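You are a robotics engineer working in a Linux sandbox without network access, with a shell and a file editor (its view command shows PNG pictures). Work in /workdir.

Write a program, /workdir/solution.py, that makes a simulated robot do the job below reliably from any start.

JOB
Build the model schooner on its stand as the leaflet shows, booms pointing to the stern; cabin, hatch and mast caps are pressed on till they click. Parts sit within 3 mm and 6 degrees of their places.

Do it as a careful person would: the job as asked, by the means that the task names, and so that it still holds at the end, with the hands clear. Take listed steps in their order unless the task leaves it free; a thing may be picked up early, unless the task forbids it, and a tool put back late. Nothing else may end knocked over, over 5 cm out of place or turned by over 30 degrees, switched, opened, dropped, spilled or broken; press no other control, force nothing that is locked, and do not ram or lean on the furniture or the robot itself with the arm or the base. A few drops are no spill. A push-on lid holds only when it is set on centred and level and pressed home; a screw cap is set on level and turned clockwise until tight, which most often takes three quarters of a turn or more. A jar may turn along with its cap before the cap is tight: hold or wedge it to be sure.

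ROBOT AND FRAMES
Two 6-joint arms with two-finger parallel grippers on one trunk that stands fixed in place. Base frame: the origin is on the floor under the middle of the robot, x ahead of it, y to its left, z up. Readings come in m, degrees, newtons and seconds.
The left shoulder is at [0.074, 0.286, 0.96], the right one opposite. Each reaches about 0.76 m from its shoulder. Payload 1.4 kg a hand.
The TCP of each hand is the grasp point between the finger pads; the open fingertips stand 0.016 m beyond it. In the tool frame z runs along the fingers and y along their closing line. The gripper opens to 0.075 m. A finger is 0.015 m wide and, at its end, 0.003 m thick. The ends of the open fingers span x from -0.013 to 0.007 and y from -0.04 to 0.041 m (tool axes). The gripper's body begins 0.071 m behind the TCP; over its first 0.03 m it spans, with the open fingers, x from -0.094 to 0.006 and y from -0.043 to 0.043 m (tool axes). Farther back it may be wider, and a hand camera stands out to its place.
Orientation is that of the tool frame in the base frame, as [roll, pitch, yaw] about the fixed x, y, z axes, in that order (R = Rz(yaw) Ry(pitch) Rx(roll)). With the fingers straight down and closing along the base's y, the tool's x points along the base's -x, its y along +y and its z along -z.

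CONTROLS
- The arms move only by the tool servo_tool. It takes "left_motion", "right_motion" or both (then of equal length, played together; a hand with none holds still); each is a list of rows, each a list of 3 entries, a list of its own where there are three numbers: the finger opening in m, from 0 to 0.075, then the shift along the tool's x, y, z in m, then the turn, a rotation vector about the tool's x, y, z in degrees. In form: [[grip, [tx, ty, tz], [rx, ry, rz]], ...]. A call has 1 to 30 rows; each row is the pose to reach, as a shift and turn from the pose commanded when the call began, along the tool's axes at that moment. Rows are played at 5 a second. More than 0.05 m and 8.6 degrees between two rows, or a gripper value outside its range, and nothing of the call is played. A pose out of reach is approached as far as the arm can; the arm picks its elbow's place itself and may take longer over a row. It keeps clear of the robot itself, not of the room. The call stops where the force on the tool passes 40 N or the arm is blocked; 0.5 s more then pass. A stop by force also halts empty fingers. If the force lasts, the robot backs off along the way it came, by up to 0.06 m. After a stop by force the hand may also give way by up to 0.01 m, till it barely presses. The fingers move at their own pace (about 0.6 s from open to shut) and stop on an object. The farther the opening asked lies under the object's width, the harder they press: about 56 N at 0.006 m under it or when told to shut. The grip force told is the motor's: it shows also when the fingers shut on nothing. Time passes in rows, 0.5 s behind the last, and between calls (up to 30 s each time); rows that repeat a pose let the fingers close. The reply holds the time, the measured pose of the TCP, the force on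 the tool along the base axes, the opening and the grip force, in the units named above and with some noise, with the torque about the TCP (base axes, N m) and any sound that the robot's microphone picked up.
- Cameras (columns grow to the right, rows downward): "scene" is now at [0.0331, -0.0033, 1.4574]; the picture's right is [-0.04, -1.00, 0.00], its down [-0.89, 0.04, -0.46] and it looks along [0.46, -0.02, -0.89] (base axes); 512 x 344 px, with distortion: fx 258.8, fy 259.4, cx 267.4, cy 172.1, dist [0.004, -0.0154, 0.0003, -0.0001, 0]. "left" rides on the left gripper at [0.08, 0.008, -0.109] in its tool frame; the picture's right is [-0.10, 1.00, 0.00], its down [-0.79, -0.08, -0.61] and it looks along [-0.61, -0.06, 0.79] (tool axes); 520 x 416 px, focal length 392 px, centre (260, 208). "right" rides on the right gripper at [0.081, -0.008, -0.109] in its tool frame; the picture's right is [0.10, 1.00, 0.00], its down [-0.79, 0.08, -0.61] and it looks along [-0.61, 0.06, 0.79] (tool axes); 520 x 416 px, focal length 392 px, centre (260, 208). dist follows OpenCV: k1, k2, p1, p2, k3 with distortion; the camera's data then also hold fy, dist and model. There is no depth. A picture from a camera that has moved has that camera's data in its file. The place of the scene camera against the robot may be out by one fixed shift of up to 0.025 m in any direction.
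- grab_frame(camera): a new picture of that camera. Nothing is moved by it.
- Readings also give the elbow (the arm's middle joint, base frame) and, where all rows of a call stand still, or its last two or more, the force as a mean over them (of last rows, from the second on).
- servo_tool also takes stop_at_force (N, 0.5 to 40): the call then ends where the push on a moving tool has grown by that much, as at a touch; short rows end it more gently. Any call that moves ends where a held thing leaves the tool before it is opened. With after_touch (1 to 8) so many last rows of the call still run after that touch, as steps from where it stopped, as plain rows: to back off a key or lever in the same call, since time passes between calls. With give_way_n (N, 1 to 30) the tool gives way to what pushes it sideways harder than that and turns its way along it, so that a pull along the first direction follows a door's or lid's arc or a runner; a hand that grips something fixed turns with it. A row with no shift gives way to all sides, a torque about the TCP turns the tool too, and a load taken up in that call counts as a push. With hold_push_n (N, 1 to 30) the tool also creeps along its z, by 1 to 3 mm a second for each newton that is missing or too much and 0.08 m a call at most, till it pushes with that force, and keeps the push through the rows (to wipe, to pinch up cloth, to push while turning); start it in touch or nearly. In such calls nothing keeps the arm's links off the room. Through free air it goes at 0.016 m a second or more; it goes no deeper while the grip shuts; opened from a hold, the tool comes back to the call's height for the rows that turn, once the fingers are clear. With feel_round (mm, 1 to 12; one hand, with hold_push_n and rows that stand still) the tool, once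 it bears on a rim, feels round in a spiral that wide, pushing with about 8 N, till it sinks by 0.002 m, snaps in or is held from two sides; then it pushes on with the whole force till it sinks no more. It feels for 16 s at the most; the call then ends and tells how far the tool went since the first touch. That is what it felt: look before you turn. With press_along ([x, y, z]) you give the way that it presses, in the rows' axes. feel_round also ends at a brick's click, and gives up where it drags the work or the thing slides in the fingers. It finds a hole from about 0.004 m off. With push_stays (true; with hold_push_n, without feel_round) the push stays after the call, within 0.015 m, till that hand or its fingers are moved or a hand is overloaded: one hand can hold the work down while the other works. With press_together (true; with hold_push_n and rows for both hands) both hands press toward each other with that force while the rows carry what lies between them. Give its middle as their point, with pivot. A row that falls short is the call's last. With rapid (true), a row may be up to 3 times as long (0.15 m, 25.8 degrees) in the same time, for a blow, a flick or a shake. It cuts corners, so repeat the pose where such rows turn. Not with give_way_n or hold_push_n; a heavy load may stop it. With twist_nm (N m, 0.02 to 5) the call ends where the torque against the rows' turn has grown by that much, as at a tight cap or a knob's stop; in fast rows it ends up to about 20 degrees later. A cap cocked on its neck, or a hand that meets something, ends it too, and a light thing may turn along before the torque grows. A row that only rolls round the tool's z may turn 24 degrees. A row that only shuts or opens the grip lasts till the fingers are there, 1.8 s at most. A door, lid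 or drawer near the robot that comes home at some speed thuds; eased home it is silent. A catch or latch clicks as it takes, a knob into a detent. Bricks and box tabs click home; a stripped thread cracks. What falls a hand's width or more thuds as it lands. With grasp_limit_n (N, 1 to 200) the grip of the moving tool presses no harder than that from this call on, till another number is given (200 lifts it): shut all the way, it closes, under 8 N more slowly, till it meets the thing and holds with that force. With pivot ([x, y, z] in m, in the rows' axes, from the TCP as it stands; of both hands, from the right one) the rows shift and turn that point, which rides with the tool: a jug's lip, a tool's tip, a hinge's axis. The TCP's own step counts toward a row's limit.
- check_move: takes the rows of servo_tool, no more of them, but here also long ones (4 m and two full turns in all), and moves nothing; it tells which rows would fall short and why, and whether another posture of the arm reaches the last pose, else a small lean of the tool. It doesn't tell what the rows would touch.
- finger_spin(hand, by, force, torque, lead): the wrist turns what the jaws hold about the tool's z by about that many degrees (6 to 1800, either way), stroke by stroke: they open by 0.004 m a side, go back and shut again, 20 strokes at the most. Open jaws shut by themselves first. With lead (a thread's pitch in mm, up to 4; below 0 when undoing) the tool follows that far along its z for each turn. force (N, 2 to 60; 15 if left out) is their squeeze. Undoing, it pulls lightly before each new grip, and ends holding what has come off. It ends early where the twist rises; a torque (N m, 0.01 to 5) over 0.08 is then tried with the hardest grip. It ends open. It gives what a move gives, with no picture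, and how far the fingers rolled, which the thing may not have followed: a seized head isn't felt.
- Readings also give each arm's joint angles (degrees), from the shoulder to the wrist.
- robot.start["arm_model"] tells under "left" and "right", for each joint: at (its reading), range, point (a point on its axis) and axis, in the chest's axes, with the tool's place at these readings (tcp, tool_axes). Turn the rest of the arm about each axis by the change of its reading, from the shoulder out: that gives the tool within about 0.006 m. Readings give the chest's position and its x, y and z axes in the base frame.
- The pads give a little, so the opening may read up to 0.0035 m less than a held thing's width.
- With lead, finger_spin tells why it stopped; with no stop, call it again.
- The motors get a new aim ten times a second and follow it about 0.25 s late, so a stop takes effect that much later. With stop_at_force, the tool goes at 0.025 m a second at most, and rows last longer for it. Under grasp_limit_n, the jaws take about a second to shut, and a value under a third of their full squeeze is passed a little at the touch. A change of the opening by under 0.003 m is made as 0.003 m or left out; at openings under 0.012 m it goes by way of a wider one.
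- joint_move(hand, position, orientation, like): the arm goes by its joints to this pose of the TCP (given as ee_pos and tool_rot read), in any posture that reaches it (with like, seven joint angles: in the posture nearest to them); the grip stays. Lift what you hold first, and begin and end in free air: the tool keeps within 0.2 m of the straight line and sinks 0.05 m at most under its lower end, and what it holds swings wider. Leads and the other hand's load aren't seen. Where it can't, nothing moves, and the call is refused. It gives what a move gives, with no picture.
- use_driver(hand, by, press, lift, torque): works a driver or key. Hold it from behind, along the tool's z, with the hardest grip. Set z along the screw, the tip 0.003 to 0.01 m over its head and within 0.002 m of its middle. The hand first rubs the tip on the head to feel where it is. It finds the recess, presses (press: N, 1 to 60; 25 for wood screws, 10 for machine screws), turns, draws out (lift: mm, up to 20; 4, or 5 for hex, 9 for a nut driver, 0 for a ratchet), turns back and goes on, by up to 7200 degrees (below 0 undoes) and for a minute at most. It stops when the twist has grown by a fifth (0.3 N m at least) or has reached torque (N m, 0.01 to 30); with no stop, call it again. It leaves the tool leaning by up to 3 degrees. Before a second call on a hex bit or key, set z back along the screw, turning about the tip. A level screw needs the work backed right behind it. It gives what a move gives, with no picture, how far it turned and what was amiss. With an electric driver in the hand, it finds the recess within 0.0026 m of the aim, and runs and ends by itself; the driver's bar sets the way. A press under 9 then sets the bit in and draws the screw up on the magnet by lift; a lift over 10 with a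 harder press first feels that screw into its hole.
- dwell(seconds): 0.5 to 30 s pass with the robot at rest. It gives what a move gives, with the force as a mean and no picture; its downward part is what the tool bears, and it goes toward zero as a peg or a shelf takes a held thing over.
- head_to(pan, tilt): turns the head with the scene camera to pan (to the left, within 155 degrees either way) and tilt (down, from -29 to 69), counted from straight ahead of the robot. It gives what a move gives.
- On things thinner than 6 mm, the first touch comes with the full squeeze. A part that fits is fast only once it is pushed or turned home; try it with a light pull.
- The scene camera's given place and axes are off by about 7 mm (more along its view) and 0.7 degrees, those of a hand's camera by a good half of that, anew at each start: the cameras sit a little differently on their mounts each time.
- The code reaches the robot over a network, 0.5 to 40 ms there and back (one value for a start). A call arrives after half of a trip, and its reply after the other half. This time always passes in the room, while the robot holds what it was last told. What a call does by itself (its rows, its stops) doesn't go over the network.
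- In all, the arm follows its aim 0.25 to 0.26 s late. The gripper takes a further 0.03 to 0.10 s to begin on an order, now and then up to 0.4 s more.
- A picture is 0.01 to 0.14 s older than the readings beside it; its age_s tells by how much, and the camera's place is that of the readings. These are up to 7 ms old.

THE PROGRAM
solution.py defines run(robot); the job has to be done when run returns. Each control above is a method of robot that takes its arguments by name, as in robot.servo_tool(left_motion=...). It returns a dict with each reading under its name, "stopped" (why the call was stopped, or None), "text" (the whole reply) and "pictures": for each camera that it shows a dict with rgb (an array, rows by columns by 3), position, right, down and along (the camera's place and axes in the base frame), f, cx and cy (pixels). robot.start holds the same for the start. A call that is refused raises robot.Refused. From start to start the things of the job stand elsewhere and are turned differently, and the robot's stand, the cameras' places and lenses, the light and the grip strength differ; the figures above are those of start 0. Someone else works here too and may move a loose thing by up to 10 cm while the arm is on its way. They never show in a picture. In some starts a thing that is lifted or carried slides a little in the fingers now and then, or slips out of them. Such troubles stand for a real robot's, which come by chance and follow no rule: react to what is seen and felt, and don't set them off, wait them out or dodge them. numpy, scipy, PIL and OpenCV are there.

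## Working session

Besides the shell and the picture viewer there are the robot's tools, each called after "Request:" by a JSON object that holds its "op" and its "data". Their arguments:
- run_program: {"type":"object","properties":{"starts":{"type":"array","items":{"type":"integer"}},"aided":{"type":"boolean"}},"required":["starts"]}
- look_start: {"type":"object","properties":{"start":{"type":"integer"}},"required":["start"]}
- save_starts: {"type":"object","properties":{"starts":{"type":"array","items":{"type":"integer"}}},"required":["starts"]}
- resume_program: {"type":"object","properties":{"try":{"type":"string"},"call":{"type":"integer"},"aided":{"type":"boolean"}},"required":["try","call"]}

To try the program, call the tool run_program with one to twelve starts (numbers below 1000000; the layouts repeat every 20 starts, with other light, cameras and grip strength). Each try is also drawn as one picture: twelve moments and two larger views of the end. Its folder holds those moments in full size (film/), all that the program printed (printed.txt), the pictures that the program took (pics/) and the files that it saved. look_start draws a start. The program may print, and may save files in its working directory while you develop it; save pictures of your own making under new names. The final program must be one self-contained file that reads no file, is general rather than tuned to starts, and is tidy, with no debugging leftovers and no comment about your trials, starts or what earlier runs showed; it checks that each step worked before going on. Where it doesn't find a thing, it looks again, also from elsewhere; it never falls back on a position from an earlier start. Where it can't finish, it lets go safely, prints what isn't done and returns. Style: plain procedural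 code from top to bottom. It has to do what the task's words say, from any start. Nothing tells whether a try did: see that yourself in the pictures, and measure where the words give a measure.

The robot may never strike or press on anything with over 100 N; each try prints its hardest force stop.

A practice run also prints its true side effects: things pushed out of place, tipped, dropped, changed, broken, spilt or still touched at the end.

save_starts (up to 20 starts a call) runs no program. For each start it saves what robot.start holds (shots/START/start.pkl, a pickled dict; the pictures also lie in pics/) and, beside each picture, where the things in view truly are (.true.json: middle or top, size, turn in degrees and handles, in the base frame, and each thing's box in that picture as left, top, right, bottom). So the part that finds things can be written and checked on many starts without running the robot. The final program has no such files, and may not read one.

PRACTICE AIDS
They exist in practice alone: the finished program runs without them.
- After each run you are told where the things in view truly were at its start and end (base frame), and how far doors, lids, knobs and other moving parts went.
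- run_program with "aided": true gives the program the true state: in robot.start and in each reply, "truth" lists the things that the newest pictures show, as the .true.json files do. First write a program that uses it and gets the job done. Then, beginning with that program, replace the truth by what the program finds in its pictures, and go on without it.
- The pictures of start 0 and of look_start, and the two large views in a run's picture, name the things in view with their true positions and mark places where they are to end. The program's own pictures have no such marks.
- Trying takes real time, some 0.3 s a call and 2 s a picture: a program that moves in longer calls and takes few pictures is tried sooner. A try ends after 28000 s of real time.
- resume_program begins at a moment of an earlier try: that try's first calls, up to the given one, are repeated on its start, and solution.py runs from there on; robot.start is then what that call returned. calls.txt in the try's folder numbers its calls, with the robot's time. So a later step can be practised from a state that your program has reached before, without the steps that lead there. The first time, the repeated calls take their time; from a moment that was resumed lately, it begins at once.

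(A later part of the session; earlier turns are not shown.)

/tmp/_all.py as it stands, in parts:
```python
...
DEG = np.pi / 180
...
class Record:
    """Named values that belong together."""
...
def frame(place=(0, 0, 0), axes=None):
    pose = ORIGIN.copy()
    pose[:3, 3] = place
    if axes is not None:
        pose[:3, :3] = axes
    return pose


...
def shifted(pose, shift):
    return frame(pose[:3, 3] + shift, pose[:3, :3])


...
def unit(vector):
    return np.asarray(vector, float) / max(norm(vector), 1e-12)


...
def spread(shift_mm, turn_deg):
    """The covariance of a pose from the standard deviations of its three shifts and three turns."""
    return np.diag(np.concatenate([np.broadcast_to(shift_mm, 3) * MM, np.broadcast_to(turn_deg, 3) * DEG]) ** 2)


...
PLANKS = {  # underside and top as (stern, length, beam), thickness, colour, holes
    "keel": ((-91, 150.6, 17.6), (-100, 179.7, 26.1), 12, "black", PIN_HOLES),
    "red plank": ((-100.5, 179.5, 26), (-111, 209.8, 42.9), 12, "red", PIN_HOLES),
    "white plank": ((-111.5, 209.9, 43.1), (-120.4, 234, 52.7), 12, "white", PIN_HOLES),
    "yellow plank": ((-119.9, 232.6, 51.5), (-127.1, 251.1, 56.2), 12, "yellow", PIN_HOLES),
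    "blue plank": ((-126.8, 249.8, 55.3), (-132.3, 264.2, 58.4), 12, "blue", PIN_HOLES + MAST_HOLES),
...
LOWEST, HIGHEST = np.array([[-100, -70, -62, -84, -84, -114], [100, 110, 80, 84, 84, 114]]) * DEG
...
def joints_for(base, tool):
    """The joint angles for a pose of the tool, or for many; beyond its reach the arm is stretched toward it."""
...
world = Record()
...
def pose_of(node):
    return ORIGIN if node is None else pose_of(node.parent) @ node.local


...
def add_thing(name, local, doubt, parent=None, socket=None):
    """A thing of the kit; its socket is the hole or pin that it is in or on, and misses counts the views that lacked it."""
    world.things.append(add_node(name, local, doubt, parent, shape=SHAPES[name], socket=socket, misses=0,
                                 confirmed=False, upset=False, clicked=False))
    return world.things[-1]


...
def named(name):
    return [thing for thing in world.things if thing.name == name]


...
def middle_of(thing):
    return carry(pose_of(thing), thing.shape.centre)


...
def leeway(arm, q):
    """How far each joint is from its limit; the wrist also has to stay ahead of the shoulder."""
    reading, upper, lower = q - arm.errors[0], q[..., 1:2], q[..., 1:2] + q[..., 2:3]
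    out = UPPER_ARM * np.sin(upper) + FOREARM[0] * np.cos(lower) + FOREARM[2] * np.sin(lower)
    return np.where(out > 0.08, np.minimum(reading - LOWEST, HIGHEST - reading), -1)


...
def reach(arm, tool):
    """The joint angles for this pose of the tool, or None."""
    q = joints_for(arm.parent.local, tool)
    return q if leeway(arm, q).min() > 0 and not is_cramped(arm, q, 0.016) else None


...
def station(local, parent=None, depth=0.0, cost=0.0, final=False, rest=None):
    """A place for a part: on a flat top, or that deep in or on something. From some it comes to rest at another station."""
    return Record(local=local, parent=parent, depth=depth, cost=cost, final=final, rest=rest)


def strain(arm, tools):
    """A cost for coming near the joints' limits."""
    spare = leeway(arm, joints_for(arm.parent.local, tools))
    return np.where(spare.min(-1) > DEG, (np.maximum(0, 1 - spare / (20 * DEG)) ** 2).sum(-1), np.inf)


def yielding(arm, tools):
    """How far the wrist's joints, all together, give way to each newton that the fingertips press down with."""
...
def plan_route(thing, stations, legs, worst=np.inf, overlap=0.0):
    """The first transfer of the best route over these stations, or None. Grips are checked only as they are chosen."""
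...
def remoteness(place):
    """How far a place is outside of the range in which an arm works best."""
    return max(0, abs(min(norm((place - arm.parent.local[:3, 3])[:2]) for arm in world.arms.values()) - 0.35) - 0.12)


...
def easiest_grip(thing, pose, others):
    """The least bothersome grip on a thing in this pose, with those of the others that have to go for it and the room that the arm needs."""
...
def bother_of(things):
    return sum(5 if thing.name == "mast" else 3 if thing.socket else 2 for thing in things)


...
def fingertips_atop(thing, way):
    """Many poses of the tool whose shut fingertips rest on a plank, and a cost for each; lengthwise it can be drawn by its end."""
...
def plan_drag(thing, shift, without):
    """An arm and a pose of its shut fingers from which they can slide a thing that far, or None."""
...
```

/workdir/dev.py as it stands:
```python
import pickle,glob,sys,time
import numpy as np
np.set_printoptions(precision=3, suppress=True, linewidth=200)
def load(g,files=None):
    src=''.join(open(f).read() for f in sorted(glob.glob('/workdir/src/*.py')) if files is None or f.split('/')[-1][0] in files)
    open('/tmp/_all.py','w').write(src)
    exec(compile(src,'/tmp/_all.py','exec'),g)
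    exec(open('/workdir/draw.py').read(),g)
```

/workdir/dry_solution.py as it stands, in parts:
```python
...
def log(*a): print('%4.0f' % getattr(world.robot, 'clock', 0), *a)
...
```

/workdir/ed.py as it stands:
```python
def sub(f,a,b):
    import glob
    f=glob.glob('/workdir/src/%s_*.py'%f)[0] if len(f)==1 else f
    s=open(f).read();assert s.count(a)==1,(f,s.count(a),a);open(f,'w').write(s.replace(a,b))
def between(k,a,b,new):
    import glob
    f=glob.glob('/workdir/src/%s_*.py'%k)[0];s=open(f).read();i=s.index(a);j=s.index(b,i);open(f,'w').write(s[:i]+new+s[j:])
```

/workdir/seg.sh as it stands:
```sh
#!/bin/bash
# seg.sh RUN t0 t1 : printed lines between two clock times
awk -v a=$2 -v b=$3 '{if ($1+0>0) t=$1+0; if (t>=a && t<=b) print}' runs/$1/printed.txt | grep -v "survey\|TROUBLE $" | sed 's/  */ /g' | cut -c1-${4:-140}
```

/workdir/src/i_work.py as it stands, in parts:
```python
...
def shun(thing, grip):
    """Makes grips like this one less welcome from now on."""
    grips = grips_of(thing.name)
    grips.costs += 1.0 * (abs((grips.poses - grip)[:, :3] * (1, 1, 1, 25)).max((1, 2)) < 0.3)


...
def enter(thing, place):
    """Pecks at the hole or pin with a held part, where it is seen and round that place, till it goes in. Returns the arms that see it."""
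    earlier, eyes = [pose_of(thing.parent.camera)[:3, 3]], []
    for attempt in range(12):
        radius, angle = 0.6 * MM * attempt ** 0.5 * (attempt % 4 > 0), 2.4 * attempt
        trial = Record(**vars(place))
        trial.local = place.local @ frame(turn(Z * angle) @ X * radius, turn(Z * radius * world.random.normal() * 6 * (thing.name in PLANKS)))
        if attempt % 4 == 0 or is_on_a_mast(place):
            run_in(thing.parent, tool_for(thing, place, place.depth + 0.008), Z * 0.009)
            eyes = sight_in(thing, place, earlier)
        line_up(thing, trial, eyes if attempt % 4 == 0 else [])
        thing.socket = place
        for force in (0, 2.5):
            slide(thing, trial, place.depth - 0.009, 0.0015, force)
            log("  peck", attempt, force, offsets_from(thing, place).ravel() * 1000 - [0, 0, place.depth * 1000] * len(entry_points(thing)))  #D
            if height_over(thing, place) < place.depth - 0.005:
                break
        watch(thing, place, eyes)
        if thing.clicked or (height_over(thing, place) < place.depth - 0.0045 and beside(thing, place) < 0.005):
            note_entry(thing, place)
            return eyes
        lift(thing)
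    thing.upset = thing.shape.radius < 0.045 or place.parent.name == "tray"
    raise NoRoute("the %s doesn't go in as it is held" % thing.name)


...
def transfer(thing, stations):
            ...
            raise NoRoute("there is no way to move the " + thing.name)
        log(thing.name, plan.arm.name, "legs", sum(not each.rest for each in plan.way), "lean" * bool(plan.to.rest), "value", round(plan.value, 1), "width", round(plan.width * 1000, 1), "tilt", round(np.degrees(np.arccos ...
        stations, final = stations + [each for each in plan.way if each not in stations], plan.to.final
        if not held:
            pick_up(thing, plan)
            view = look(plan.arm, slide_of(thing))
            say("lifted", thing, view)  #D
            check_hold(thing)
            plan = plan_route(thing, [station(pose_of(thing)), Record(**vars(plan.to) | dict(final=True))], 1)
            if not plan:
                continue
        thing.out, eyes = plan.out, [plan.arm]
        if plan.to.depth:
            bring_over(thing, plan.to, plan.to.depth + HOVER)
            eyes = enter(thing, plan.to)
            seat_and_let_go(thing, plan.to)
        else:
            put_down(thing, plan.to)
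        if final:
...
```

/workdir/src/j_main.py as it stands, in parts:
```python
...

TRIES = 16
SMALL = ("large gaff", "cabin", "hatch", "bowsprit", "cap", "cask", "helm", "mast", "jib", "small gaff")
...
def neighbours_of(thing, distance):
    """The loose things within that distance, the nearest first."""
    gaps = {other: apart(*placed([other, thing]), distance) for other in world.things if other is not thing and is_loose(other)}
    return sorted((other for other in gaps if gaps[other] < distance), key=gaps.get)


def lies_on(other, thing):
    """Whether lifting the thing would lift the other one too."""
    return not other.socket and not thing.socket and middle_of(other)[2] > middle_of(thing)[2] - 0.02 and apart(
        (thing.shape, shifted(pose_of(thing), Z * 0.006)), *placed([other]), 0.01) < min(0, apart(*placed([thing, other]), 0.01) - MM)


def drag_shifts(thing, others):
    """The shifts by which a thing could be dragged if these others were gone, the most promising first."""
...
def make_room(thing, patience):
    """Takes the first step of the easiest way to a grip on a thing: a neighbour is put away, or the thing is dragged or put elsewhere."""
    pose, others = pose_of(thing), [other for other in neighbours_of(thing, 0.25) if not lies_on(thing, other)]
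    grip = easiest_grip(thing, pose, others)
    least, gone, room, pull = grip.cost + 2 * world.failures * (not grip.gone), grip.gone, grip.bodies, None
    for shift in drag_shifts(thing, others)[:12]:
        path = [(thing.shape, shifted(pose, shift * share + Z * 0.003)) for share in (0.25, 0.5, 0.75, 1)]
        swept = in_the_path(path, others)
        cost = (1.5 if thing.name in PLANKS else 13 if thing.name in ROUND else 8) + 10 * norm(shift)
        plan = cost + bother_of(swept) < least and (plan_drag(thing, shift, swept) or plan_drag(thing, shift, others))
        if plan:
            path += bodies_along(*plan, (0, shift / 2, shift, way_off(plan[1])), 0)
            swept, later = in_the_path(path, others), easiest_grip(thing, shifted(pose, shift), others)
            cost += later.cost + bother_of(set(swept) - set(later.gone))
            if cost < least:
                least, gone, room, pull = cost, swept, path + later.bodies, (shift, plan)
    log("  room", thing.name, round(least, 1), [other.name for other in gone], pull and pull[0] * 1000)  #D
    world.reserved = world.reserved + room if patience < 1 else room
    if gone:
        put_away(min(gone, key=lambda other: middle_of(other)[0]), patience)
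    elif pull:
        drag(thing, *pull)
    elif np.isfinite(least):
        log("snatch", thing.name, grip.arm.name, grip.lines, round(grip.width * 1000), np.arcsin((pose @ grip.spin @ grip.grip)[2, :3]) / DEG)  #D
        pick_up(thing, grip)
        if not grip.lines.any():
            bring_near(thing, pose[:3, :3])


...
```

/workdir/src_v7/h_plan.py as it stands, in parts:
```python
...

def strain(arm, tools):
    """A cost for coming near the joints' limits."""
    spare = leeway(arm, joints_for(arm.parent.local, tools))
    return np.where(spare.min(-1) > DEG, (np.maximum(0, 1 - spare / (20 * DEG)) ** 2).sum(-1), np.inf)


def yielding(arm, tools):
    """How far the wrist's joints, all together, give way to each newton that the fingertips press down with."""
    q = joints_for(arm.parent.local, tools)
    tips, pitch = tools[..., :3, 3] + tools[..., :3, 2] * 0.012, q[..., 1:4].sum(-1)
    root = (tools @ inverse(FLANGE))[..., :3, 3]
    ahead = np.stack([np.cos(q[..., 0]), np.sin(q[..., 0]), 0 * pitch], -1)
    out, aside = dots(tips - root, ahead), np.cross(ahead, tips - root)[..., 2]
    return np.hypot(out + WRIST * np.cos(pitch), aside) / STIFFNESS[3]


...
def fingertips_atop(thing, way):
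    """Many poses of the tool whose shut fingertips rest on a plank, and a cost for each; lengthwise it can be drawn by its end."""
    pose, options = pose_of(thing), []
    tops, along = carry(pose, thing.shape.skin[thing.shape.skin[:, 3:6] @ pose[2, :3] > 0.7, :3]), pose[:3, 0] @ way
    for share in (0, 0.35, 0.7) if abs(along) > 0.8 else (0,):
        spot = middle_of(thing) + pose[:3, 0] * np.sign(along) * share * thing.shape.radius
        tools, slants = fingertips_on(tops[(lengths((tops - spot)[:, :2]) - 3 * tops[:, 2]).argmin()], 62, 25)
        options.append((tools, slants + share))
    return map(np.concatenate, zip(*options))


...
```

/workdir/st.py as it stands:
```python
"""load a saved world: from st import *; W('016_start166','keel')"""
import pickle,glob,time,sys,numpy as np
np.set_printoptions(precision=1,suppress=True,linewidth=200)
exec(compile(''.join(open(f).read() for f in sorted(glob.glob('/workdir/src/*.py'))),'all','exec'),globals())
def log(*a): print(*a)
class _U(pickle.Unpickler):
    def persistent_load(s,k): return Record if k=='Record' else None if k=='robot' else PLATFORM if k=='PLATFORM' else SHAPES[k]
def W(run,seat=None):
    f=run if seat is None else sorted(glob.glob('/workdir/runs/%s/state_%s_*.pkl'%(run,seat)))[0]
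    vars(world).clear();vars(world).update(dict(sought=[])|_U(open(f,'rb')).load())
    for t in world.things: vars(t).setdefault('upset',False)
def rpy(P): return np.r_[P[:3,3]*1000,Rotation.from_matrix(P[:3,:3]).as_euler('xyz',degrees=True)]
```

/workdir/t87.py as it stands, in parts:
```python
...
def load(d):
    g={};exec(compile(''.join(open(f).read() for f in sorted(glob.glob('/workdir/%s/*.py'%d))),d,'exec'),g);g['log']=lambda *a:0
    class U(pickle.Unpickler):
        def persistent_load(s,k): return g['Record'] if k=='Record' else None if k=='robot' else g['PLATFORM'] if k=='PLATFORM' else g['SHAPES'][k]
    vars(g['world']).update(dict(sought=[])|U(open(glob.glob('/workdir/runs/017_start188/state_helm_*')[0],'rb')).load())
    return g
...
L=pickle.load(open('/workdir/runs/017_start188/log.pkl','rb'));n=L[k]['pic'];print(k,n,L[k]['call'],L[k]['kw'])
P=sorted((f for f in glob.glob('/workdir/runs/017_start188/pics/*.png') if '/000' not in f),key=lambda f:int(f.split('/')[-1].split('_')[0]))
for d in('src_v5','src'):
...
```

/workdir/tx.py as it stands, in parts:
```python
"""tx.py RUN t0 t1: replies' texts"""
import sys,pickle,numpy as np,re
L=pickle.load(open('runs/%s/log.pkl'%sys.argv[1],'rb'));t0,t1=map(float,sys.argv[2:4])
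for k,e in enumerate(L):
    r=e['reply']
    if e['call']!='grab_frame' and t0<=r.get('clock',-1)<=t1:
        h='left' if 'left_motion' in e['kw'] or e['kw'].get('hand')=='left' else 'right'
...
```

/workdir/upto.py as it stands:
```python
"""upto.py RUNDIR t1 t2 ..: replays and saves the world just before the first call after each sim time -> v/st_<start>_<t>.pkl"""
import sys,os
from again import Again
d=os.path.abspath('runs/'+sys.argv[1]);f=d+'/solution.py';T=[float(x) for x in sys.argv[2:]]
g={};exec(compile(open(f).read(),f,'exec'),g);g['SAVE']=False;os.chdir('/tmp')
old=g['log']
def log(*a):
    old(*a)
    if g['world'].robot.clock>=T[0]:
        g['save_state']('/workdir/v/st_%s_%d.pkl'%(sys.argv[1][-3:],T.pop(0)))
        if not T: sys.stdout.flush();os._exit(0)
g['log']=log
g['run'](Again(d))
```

```bash
cd /workdir && export OMP_NUM_THREADS=1 OPENBLAS_NUM_THREADS=1; cat > e_tmp.py <<'EOF'
from ed import *
between('h','def strain(','def yielding(','''def strain(arm, tools):
    """A cost for coming near the joints' limits or near the end of the arm's reach."""
    q = joints_for(arm.parent.local, tools)
    spare, stretch = leeway(arm, q), np.maximum(0, 1 - (q[..., 2] - LOWEST[2]) / (45 * DEG))
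    costs = np.maximum(0, 1 - spare / (20 * DEG)) ** 2 + np.maximum(0, 1 - spare / (7 * DEG)) ** 2
    return np.where(spare.min(-1) > DEG, costs.sum(-1) + 1.5 * stretch ** 2, np.inf)


''')
sub('i','''            plan = plan_route(thing, [station(pose_of(thing)), Record(**vars(plan.to) | dict(final=True))], 1)
            if not plan:
                continue''','''            grip, plan = plan.grip, plan_route(thing, [station(pose_of(thing)), Record(**vars(plan.to) | dict(final=True))], 1)
            if not plan:
                shun(thing, grip)
                continue''')
sub('i','''thing.upset = thing.shape.radius < 0.045 or place.parent.name == "tray"''','''thing.upset = thing.name in PLANKS or thing.shape.radius < 0.045 or place.parent.name == "tray"''')
EOF
python e_tmp.py; ./seg.sh 019_start233 743 1005 130 | grep -v "run in\|grip miss\|width\|left\|right" | head -90
```

```text
 743 #109 check red pl 0.76/1.06/138 s0 stand 0.73/0.97/178 s1 n7 err [10 7 0]
 743 seat red plank [ 0.1 0. -0. 0. -0. -0. ] true [9.9 7. 0.2] yaw -1 tilt 0
 743 FITTED red plank
 743 room white plank 3.2 [] [-100. 0. 0.]
 754 #110 touch white 0.79/1.11/87 s4 n1 err [15 1 0]
 761 touched [ 3.2 -0. 3.5]
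 768 dragged [-111.1 -3.9 -16.1] [-100. 0. 0.]
Trouble: there is no way to move the white plank
 778 #111 confirm white BAD 0.12/0.20/161 s2 n2 err [125 -6 0]
 785 #112 confirm white BAD 0.08/0.13/151 s2 n3 err [125 -6 0]
 801 inspect white plank [760.6 352.6 739.3] #115 #116 white plank 0.43/0.74/42 white plank 0.16/0.47/-2
 801 THINGS missing [] off ('stand', array([10, 5, 0])) ('blue p', array([14, 6, 0])) ('yellow', array([14, 4, 0])) ('deck', array
 801 room white plank inf [] None
Trouble: there is no way to move the white plank
 801 room white plank inf [] None
Trouble: there is no way to move the white plank
 801 room white plank inf [] None
Trouble: there is no way to move the white plank
 801 room white plank inf [] None
Trouble: there is no way to move the white plank
 801 room white plank inf [] None
Trouble: there is no way to move the white plank
 801 room white plank inf [] None
Trouble: there is no way to move the white plank
 801 room white plank 5.4 ['yellow plank'] [-100. 0. 0.]
 832 #117 hover yellow 0.85/1.16/100 s1 n2 err [14 4 0]
 835 #118 hover yellow 0.82/1.13/94 s0 n2 err [14 4 0]
 844 #119 lifted yellow 0.78/1.09/64 s2 n2 err [13 4 -1]
 852 slipped stand None 0.5 0.86 [ 2.6 -2.2 0. 0. -0. 0.3]
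 852 #120 over yellow 0.75/1.06/65 s0 n2 err [ 7 4 -1]
 858 put [ 2.3 -0.5 1.1 -0.2 -0.3 0.1]
 862 #121 put down yellow 0.83/1.15/98 s2 n2 err [8 4 0]
Trouble: there is no way to move the white plank
 862 room white plank inf [] None
Trouble: there is no way to move the white plank
 862 room white plank inf [] None
Trouble: there is no way to move the white plank
 862 room white plank 3.5 [] [-52. -30. 0.]
 879 #122 touch white 0.84/1.13/76 s8 n1 err [12 -3 1]
 887 touched [4.2 1.6 5.3]
 892 dragged [-57.2 -30.1 -10.8] [-52. -30. 0.]
Trouble: there is no way to move the white plank
 902 #123 confirm white 0.66/1.00/168 s3 n1 err [17 0 1]
 908 #124 hover white 0.79/1.11/65 s3 n1 err [14 -1 2]
 910 #125 hover white 0.65/0.96/64 s4 n1 err [14 -1 1]
 916 #126 lifted white BAD 0.39/0.57/49 s13 n1 err [12 -4 1]
 926 slipped stand None 0.91 1.04 [-4.9 2. 0.1 -0.1 0. 0. ]
 926 #127 over white 0.63/0.97/48 s27 n10 err [9 5 0]
 931 put [ 2.4 -1.1 0.1 -0.4 -0.3 0.3]
 936 #128 put down white 0.75/1.10/66 s4 n11 bad red pl err [9 6 0]
 946 #129 hover white 0.81/1.15/89 s2 n12 err [8 6 0]
 949 #130 hover white 0.78/1.12/86 s1 n10 err [8 6 0]
 955 #131 lifted white 0.78/1.12/76 s0 n9 err [8 6 1]
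 964 slipped white plank None 0.5 1.09 [ 0.3 0. 0.4 0.1 2.7 -0. ]
 964 #132 over white 0.76/1.09/75 s0 stand 0.94/0.79/19 s1 n4 err [9 6 1]
 972 seen [-0.5 -0.4 8.6 -0.5 -0.6 8.3]
 981 seen [-0.4 -0.2 8.7 -0.4 -0.6 8.3]
 986 seen [ 0.9 -0.7 3.7 0.9 -0.7 3.4]
 990 seen [-0.3 -0.5 6.9 -0.3 -0.3 7.1]
 993 peck 0 0 [ 0.2 0.4 -5.5 0.2 0.3 -5.5]
 993 seen [ 0.5 0.4 -5.7 0.5 0.5 -5.6]
 996 down 0 [ 0.2 0.1 23.6 0.2 -0.2 23.3]
 999 down 0 [-0.3 -0.1 -0.2 -0.3 -0.2 -0.4]
1003 #141 check white 0.77/1.05/150 s1 stand 0.75/0.99/159 s0 n12 err [9 5 0]
1003 #142 check white 0.77/1.11/73 s4 stand 0.81/1.00/115 s2 n5 err [9 6 0]
1003 seat white plank [-0.2 -0.1 0. 0.1 -0. -0.1] true [9.2 5.4 0.1] yaw -1 tilt 0
1003 FITTED white plank
```

```bash
cd /workdir && export OMP_NUM_THREADS=1 OPENBLAS_NUM_THREADS=1; python shv.py 1 3 019_start233 110 111 122 >/dev/null; python tx.py 019_start233 757 770 | cut -c1-200; grep -h "dragged" -B1 -A4 runs/01[89]*/printed.txt | grep "dragged\|touched\|confirm" | sed 's/  */ /g' | cut -c1-110; (timeout 500 python upto.py 019_start233 801 > /dev/null 2>&1; ls v/st_233*)
```

```text
329 757.2 servo left [735 385 788] cmd [716 392 805] F [-0.7, 0.6, 0.8] q [-9 75  0 43 11 78 -9] w 0.0 left joints allow a turn about the tool's z of: [110.0, -130.0]
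330 759.5 servo left [735 387 786] cmd [732 382 775] F [-1.4, 0.1, 2.0] q [-10  75   0  44  10  78  -9] w 0.0 left joints allow a turn about the tool's z of: [110.0, -130.0]
331 761.0 servo left [739 386 786] cmd [732 383 774] F [-1.6, -0.2, 1.8] q [-10  75   0  43   9  78  -9] w 0.0 left joints allow a turn about the tool's z of: [110.0, -120.0]
332 762.0 servo left [738 385 785] cmd [735 383 771] F [-3.8, -1.1, 3.7] q [-10  76   0  42   9  78  -9] w 0.0 left joints allow a turn about the tool's z of: [110.0, -130.0]
333 767.7 servo left [627 386 769] cmd [721 380 749] F [4.1, -0.1, 0.0] q [-12  53   0  92 -14  76 -10] w 0.0 left joints allow a turn about the tool's z of: [110.0, -130.0]
334 769.7 servo left [609 389 797] cmd [613 388 759] F [2.3, 0.4, 0.2] q [-13  46   0  97 -12  75 -10] w 0.0 left joints allow a turn about the tool's z of: [110.0, -130.0]
 659 touched [ 0.2 -0.2 -0.9]
 665 dragged [-90.2 -51. -1. ] [-86.6 -50. 0. ]
 675 #113 confirm white 0.67/1.02/166 s2 n3 err [ 8 -11 2]
1016 touched [-1.1 1.2 -3.9]
1021 dragged [ 0.9 54.4 6.2] [ 0. 60. 0.]
1034 #166 confirm hatch 0.74/1.07/81 s5 n2 err [-1 -6 0]
 636 touched [ 0.5 -0.6 -0.5]
 647 dragged [-167.1 -90.9 -2.9] [-164.5 -95. 0. ]
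 656 #98 confirm white 0.66/1.00/175 s8 n5 bad keel err [ 0 -1 0]
 596 touched [3.4 0.3 0.5]
 600 dragged [-54.5 29.6 -2. ] [-52. 30. 0.]
 610 #99 confirm white 0.77/1.10/178 s3 n3 err [-3 11 0]
 601 touched [ 0.6 -0.6 -0. ]
 608 dragged [-102.8 -1.9 -3. ] [-100. 0. 0.]
 617 #97 confirm white 0.71/1.06/171 s11 n2 err [9 1 0]
 673 touched [1.5 0.1 1.8]
 676 dragged [-28.1 14.6 -0.7] [-26. 15. 0.]
 687 #104 confirm white 0.75/1.09/163 s1 n2 err [9 1 0]
 803 touched [1.4 0.5 2.5]
 806 dragged [ 27.9 -16.1 -0.5] [ 26. -15. 0.]
 816 #137 confirm deck 0.46/0.80/229 s17 n6 bad white err [5 3 0]
 833 touched [0.6 0.1 1.8]
 836 dragged [ 26.8 -15.4 0. ] [ 26. -15. 0.]
 847 #139 confirm deck 0.61/0.94/279 s9 n4 bad keel err [6 3 0]
2860 touched [ 0.9 -0.5 0.6]
2867 dragged [-92.8 50.3 -5.3] [-86.6 50. 0. ]
2876 #544 confirm white 0.55/0.89/168 s13 n2 err [11 2 0]
 546 touched [1.8 0.1 1.1]
 550 dragged [-28.5 -17.3 -0.2] [-26. -15. 0.]
 560 #86 confirm white 0.62/0.94/174 s2 n2 err [-2 13 0]
 570 touched [ 2.2 -0.6 1.3]
 574 dragged [-64.3 -32.6 -7.4] [-52. -30. 0.]
 584 #96 confirm white 0.37/0.70/166 s36 n3 err [3 4 0]
 600 touched [0. 0.5 1.2]
 603 dragged [-32.6 -1.3 -0.4] [-30. 0. 0.]
 613 #98 confirm white 0.83/1.16/158 s12 n4 err [ 0 -1 0]
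 676 touched [0.4 0.1 2.1]
 680 dragged [-34.1 -1.8 -1.7] [-30. 0. 0.]
 690 #105 confirm white 0.77/1.11/175 s1 n1 err [ 2 -2 0]
 835 touched [ 1.4 0.6 -0.8]
 842 dragged [-104.9 1.4 -1.9] [-100. 0. 0.]
 851 #137 confirm white 0.67/0.98/177 s14 n3 err [8 0 0]
 641 touched [1. 0.1 1.6]
 644 dragged [-32.6 -1.3 -0.6] [-30. 0. 0.]
 654 #101 confirm white 0.69/1.03/159 s10 n1 err [1 8 0]
 471 touched [-0.4 0.9 1.3]
 474 dragged [-34.8 -0.8 -1.5] [-30. 0. 0.]
 485 #72 confirm white 0.80/1.12/170 s9 n2 err [2 4 0]
 761 touched [ 3.2 -0. 3.5]
 768 dragged [-111.1 -3.9 -16.1] [-100. 0. 0.]
 778 #111 confirm white BAD 0.12/0.20/161 s2 n2 err [125 -6 0]
 785 #112 confirm white BAD 0.08/0.13/151 s2 n3 err [125 -6 0]
 887 touched [4.2 1.6 5.3]
 892 dragged [-57.2 -30.1 -10.8] [-52. -30. 0.]
 902 #123 confirm white 0.66/1.00/168 s3 n1 err [17 0 1]
 712 touched [-0.2 0.2 -0.1]
 717 dragged [-55.9 29.9 -3.5] [-52. 30. 0.]
 726 #97 confirm white 0.63/0.94/172 s9 n2 err [6 2 0]
v/st_233_801.pkl
```

View /workdir/v/a.png

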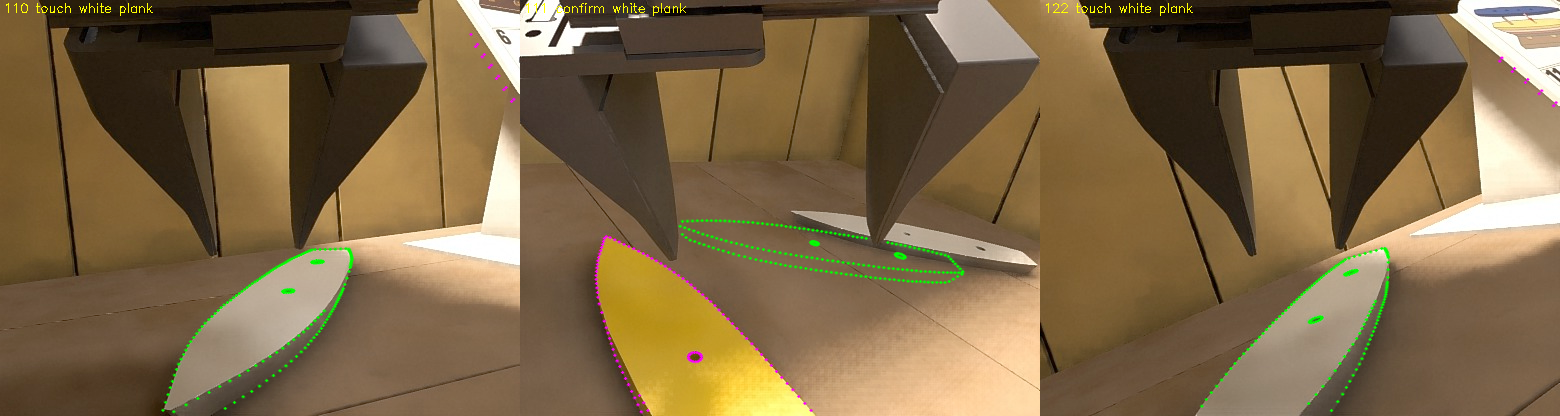

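```bash
cd /workdir && export OMP_NUM_THREADS=1 OPENBLAS_NUM_THREADS=1; cat > t96.py <<'EOF'
from st import *
W('v/st_233_801.pkl');world.fixtures.pop('unseen',None)
th=named('white plank')
if not th:
    W2=pickle.load(open('runs/019_start233/shots.pkl','rb'));s=[s for s in W2 if s['n']==117][0]
    th=[add_thing('white plank',[p for k,p,m in s['things'] if k=='white plank'][0],spread(1,1))]
th=th[0];print(rpy(pose_of(th)),rpy(pose_of(named('leaflet')[0])))
others=[o for o in neighbours_of(th,0.25) if not lies_on(th,o)]
pose=pose_of(th)
for shift in drag_shifts(th,others)[:14]:
    tools,c=fingertips_atop(th,unit(shift));a=world.arms['left']
    s=np.maximum(strain(a,frame(Z*.01)@tools),strain(a,frame(shift-Z*.003)@tools))
    t=time.time();p=plan_drag(th,shift,others)
    print(shift*1000,len(tools),np.isfinite(s).sum(),bool(p),round(easiest_grip(th,shifted(pose,shift),others).cost,1),round(time.time()-t,1))
EOF
python t96.py
```

```text
[764.6 357.6 740.9   0.4   0.1 142.7] [739.7 -15.  740.2  -0.   -0.    6.4]
[-190.    0.    0.] 3000 35 False 0.4 1.0
[-140.    0.    0.] 3000 21 False 0.8 0.2
[-100.    0.    0.] 3000 36 False 1.5 0.1
[-60.   0.   0.] 3000 36 False inf 0.0
[-86.6  50.    0. ] 9000 235 True inf 0.1
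[-86.6 -50.    0. ] 3000 38 False 0.8 0.2
[-52. -30.   0.] 3000 25 False 2.5 0.1
[-52.  30.   0.] 9000 269 True inf 0.1
[-121.2  -70.     0. ] 3000 31 False 0.5 0.2
[-30.   0.   0.] 3000 29 False inf 0.0
[-26. -15.   0.] 3000 32 False inf 0.0
[-26.  15.   0.] 9000 252 True inf 0.1
[-30. -52.   0.] 3000 30 False 2.9 0.2
[-15. -26.   0.] 3000 26 False inf 0.0
```

```bash
cd /workdir && export OMP_NUM_THREADS=1 OPENBLAS_NUM_THREADS=1; cat > e_tmp.py <<'EOF'
from ed import *
sub('h','''    for share in (0, 0.35, 0.7) if abs(along) > 0.8 else (0,):''','''    for share in (0, 0.3, 0.5, 0.7) if abs(along) > 0.6 else (0,):''')
sub('h','''        options.append((tools, slants + share))''','''        options.append((tools, slants + 3 * (share / along) ** 2))''')
sub('j','''            cost += later.cost + bother_of(set(swept) - set(later.gone))''','''            nearer = remoteness(middle_of(thing)) - remoteness(middle_of(thing) + shift)
            cost += min(later.cost, 40 - 100 * nearer if nearer > 0.01 else np.inf) + bother_of(set(swept) - set(later.gone))''')
sub('j','TRIES = 16','TRIES = 24')
EOF
python e_tmp.py; python t96.py; grep -n "seat bowsprit\|adjust bowsprit" runs/01[89]*/printed.txt | sed 's/  */ /g' | cut -c10-130
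```

```text
[764.6 357.6 740.9   0.4   0.1 142.7] [739.7 -15.  740.2  -0.   -0.    6.4]
[-190.    0.    0.] 12000 298 True 0.5 1.1
[-140.    0.    0.] 12000 307 True 0.8 0.4
[-100.    0.    0.] 12000 319 True 1.5 0.2
[-60.   0.   0.] 12000 315 True inf 0.1
[-86.6  50.    0. ] 12000 354 True inf 0.1
[-86.6 -50.    0. ] 3000 20 False 0.8 0.2
[-52. -30.   0.] 3000 29 False 2.5 0.1
[-52.  30.   0.] 12000 316 True inf 0.1
[-121.2  -70.     0. ] 3000 26 False 0.6 0.2
[-30.   0.   0.] 12000 336 True inf 0.1
[-26. -15.   0.] 3000 25 False inf 0.0
[-26.  15.   0.] 12000 312 True inf 0.1
[-30. -52.   0.] 3000 30 False 2.9 0.2
[-15. -26.   0.] 3000 28 False inf 0.0
start202/printed.txt:565:1647 seat bowsprit [ 0.1 -0.1 -0.1 -0.3 -0.1 -0.4] true [-3.2 -3.7 -0.1] yaw -1 tilt 0
start204/printed.txt:561:1552 seat bowsprit [ 0.3 0. 0. -0.3 0.1 -0.6] true [ 6.8 -5.1 0.3] yaw -1 tilt 0
start207/printed.txt:462:1317 seat bowsprit [-0.1 0.2 0.2 -0.4 -0.2 0.4] true [-1.9 -3.3 -0.1] yaw 1 tilt 0
start211/printed.txt:440:1218 seat bowsprit [ 0.3 0.1 0.1 -0.3 -0.1 1.3] true [-2.2 6.9 -0.1] yaw 2 tilt 0
start212/printed.txt:499:1321 seat bowsprit [ 0.5 -0. 0.3 -0.5 0.1 0.5] true [ 0.7 0.3 -0. ] yaw 0 tilt 0
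start214/printed.txt:428:1150 seat bowsprit [ 0.5 0. 0.3 -0.8 0.2 -0.4] true [ 0.1 -2.9 -0.2] yaw -1 tilt 0
start215/printed.txt:508:1262 seat bowsprit [ 0.4 0.3 0.2 -0.1 -0.1 -2.8] true [5. 9.8 3.8] yaw -1 tilt 90
start215/printed.txt:934:2059 seat bowsprit [ 0.8 1.1 1.1 1.1 -1. -2.9] true [ 51.8 -36.6 -93.6] yaw -128 tilt 90
start215/printed.txt:1381:2869 seat bowsprit [ 0. 0.1 0.2 -0.5 0.2 0.4] true [ 2.1 10.4 -0.5] yaw 1 tilt 0
start216/printed.txt:613:1829 seat bowsprit [ 0.5 -0.1 5.8 0.8 -0.2 -0. ] true [ 4.5 -1.2 -0.2] yaw -1 tilt 0
start216/printed.txt:616:1829 adjust bowsprit right [5.5 0.9]
start216/printed.txt:624:1860 seat bowsprit [ 0.1 0.2 0. 0. -0.5 -1.3] true [ 3.1 -1.1 -0.1] yaw -2 tilt 0
start217/printed.txt:476:1330 seat bowsprit [ 0.1 0.3 0.2 -0.3 0.3 0.1] true [ 9.2 1.9 -0.4] yaw 0 tilt 0
start219/printed.txt:471:1154 seat bowsprit [ 0.2 -0.1 0.2 -0.5 0.1 -0.2] true [ 6.5 -1.7 -0.3] yaw 0 tilt 0
start220/printed.txt:617:1694 seat bowsprit [ 0.1 0.1 0.2 -0.3 -0.2 0.7] true [ 9.2 3.8 -0.3] yaw 1 tilt 0
start221/printed.txt:1812:3606 seat bowsprit [ 0.4 -0.1 0.2 -0.2 0. 1.5] true [5.5 3.2 0.1] yaw 1 tilt 0
start223/printed.txt:476:1303 seat bowsprit [-0.3 0.2 0.2 -0.2 -0.2 -0.1] true [-0.9 12.1 0.2] yaw 1 tilt 0
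start225/printed.txt:456:1258 seat bowsprit [-0.2 -0. 0.3 -0.5 -0.1 0.4] true [ 3.4 1.2 -0.4] yaw 1 tilt 0
start226/printed.txt:561:1634 seat bowsprit [-0.3 0.1 0.2 -0.4 2.2 0.4] true [ 6. 1.9 -0.3] yaw -1 tilt 0
start228/printed.txt:661:1763 seat bowsprit [-0. -0. 0.1 -0.4 -0.5 1. ] true [-5. -7.8 0.3] yaw 0 tilt 0
start228/printed.txt:1217:2995 seat bowsprit [ 0. -0. 0.2 0.2 -1.7 4.8] true [-2.1 -4.6 0.7] yaw 5 tilt 0
start228/printed.txt:1218:2995 adjust bowsprit left [1.9 5.1]
start228/printed.txt:1228:3034 seat bowsprit [-0.2 -0.2 0.2 0.3 -1.6 -1. ] true [-5.2 -6.3 0.6] yaw -1 tilt 0
start229/printed.txt:611:1714 seat bowsprit [ 0.3 0.1 0.2 -0.3 0.5 0. ] true [20.6 5.5 -0.6] yaw 2 tilt 0
start230/printed.txt:463:1246 seat bowsprit [ 0.4 -0.7 -1.3 0.1 -0.6 -0.3] true [ 0.7 3.6 -0.4] yaw -1 tilt 0
start233/printed.txt:623:1732 seat bowsprit [-0.4 0.1 0. -0.1 -0.5 0.1] true [ 7.2 5.3 -0.4] yaw 0 tilt 0
start238/printed.txt:517:1554 seat bowsprit [-0.5 0.1 -0.1 -0.2 -0.4 -0.2] true [ 6.8 1.5 -0.4] yaw 0 tilt 0
```

```bash
cd /workdir && export OMP_NUM_THREADS=1 OPENBLAS_NUM_THREADS=1; cat > t97.py <<'EOF'
import pickle,sys,glob,numpy as np
for d in sorted(glob.glob('runs/01[89]_*')):
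    L=pickle.load(open(d+'/log.pkl','rb'));last=None;out=[]
    ev=[(int(l.split()[0]),l.split('FITTED')[1].strip()) for l in open(d+'/printed.txt') if 'FITTED' in l]
    clock=0
    for e in L:
        r=e['reply'] or {};clock=r.get('clock',clock);T={t['name']:t for t in r.get('truth') or []}
        if 'model bowsprit' in T and 'model deck' in T and T['model bowsprit']['centre'][2]>.83 and T['model bowsprit']['centre'][2]<.84:
            y=(T['model bowsprit']['yaw']-T['model deck']['yaw']+180)%360-180
            if last is None or abs(y-last)>=1.5: out.append('%d(%s):%.0f'%(clock,next((n for t,n in ev if t>=clock-1),'end'),y));last=y
    print(d[-3:],*out)
EOF
python t97.py; grep -h "jib .* legs" runs/019*/printed.txt
```

```text
202 1640(bowsprit):1 2030(small gaff):3
204 1545(bowsprit):0 1607(port cask):-2 1985(small gaff):0
207 1312(bowsprit):1
211 1211(bowsprit):1 1817(jib):3
212 1317(bowsprit):0 1586(foremast):2 1726(small gaff):4
214 1148(bowsprit):-2 1266(starboard cask):0
215 2860(bowsprit):1
216 1731(bowsprit):-180 1822(bowsprit):0 1849(bowsprit):-2 2128(foremast):0
217 1323(bowsprit):0
219 1147(bowsprit):0 1209(port cask):3 1601(jib):5
220 1545(bowsprit):-131 1605(bowsprit):-90 1688(bowsprit):1 2234(small gaff):3 2375(jib):5
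221 3599(bowsprit):1
223 1296(bowsprit):0 1672(small gaff):3
225 1252(bowsprit):1 1340(port cask):-2
226 1627(bowsprit):0 1809(main mast):-2 1954(large gaff):0 2010(small gaff):2 2012(small gaff):4
228 1756(bowsprit):1 2675(small gaff):3 2738(jib):5 3018(bowsprit):-1
229 1707(bowsprit):-1 1992(foremast):2
230 1239(bowsprit):0 1800(small gaff):2
233 1726(bowsprit):1
238 1476(bowsprit):90 1547(bowsprit):0 1936(small gaff):2
2254 jib right legs 1  value 7.8 width 10.8 tilt 47 to [ 419.1 -128.9  836.8]
1679 jib right legs 1  value 7.8 width 10.8 tilt 47 to [476.7  35.7 837.5]
1816 jib right legs 1  value 4.1 width 2.2 tilt 3 to [480.3 -93.  838.1]
1848 jib right legs 1  value 4.3 width 2.2 tilt 18 to [480.3 -92.7 838. ]
1852 jib right legs 1  value 4.8 width 2.2 tilt 11 to [480.3 -92.7 837.9]
2020 jib right legs 1  value 4.3 width 2.2 tilt 23 to [ 495.9 -102.9  837.8]
2686 jib right legs 1  value 8.0 width 10.8 tilt 47 to [554.3  -3.8 837.2]
1311 jib right legs 1  value 5.2 width 2.2 tilt 6 to [ 410.1 -268.9  763.8]
1385 jib right legs 1  value 5.2 width 10.8 tilt 34 to [ 356.3 -277.6  763.8]
2143 jib right legs 1  value 3.6 width 2.2 tilt 25 to [434.  -86.5 838.1]
1808 jib right legs 1  value 7.9 width 10.8 tilt 47 to [500.  -54.5 837.9]
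2203 jib right legs 1  value 7.8 width 10.8 tilt 47 to [449.  -64.7 837.9]
1943 jib right legs 1  value 7.8 width 10.8 tilt 47 to [413.2 -86.9 837.9]
```

```bash
cd /workdir && export OMP_NUM_THREADS=1 OPENBLAS_NUM_THREADS=1; ls runs/019_start220/film; cat > ends.py <<'EOF'
"""ends.py RUN: the last-but-one hand picture of each try -> v/a.png"""
import glob,sys,cv2,numpy as np
ims=[]
for d in sorted(glob.glob('runs/%s_*'%sys.argv[1])):
    f=sorted(glob.glob(d+'/pics/*.png')+glob.glob(d+'/pics/*.jpg'),key=lambda s:int(s.split('/')[-1].split('_')[0]))[-int(sys.argv[2]) if sys.argv[2:] else -2]
    im=np.ascontiguousarray(cv2.imread(f)[::-1,::-1]);cv2.putText(im,d[-3:]+' '+f.split('/')[-1],(3,14),0,.5,(0,255,255),1);ims.append(im)
while len(ims)%4: ims.append(ims[0]*0)
cv2.imwrite('v/a.png',np.vstack([np.hstack(ims[k:k+4]) for k in range(0,len(ims),4)]))
EOF
ls runs/019_start220/pics | tail -3;  ls runs/019_start220/pics | wc -l; python ends.py 019
```

```text
00_0s.png
01_60s.png
02_144s.png
03_259s.png
04_418s.png
05_582s.png
06_898s.png
07_1233s.png
08_1519s.png
09_1778s.png
10_2188s.png
11_2540s.png
995_right.png
999_left.json
999_left.png
882
```

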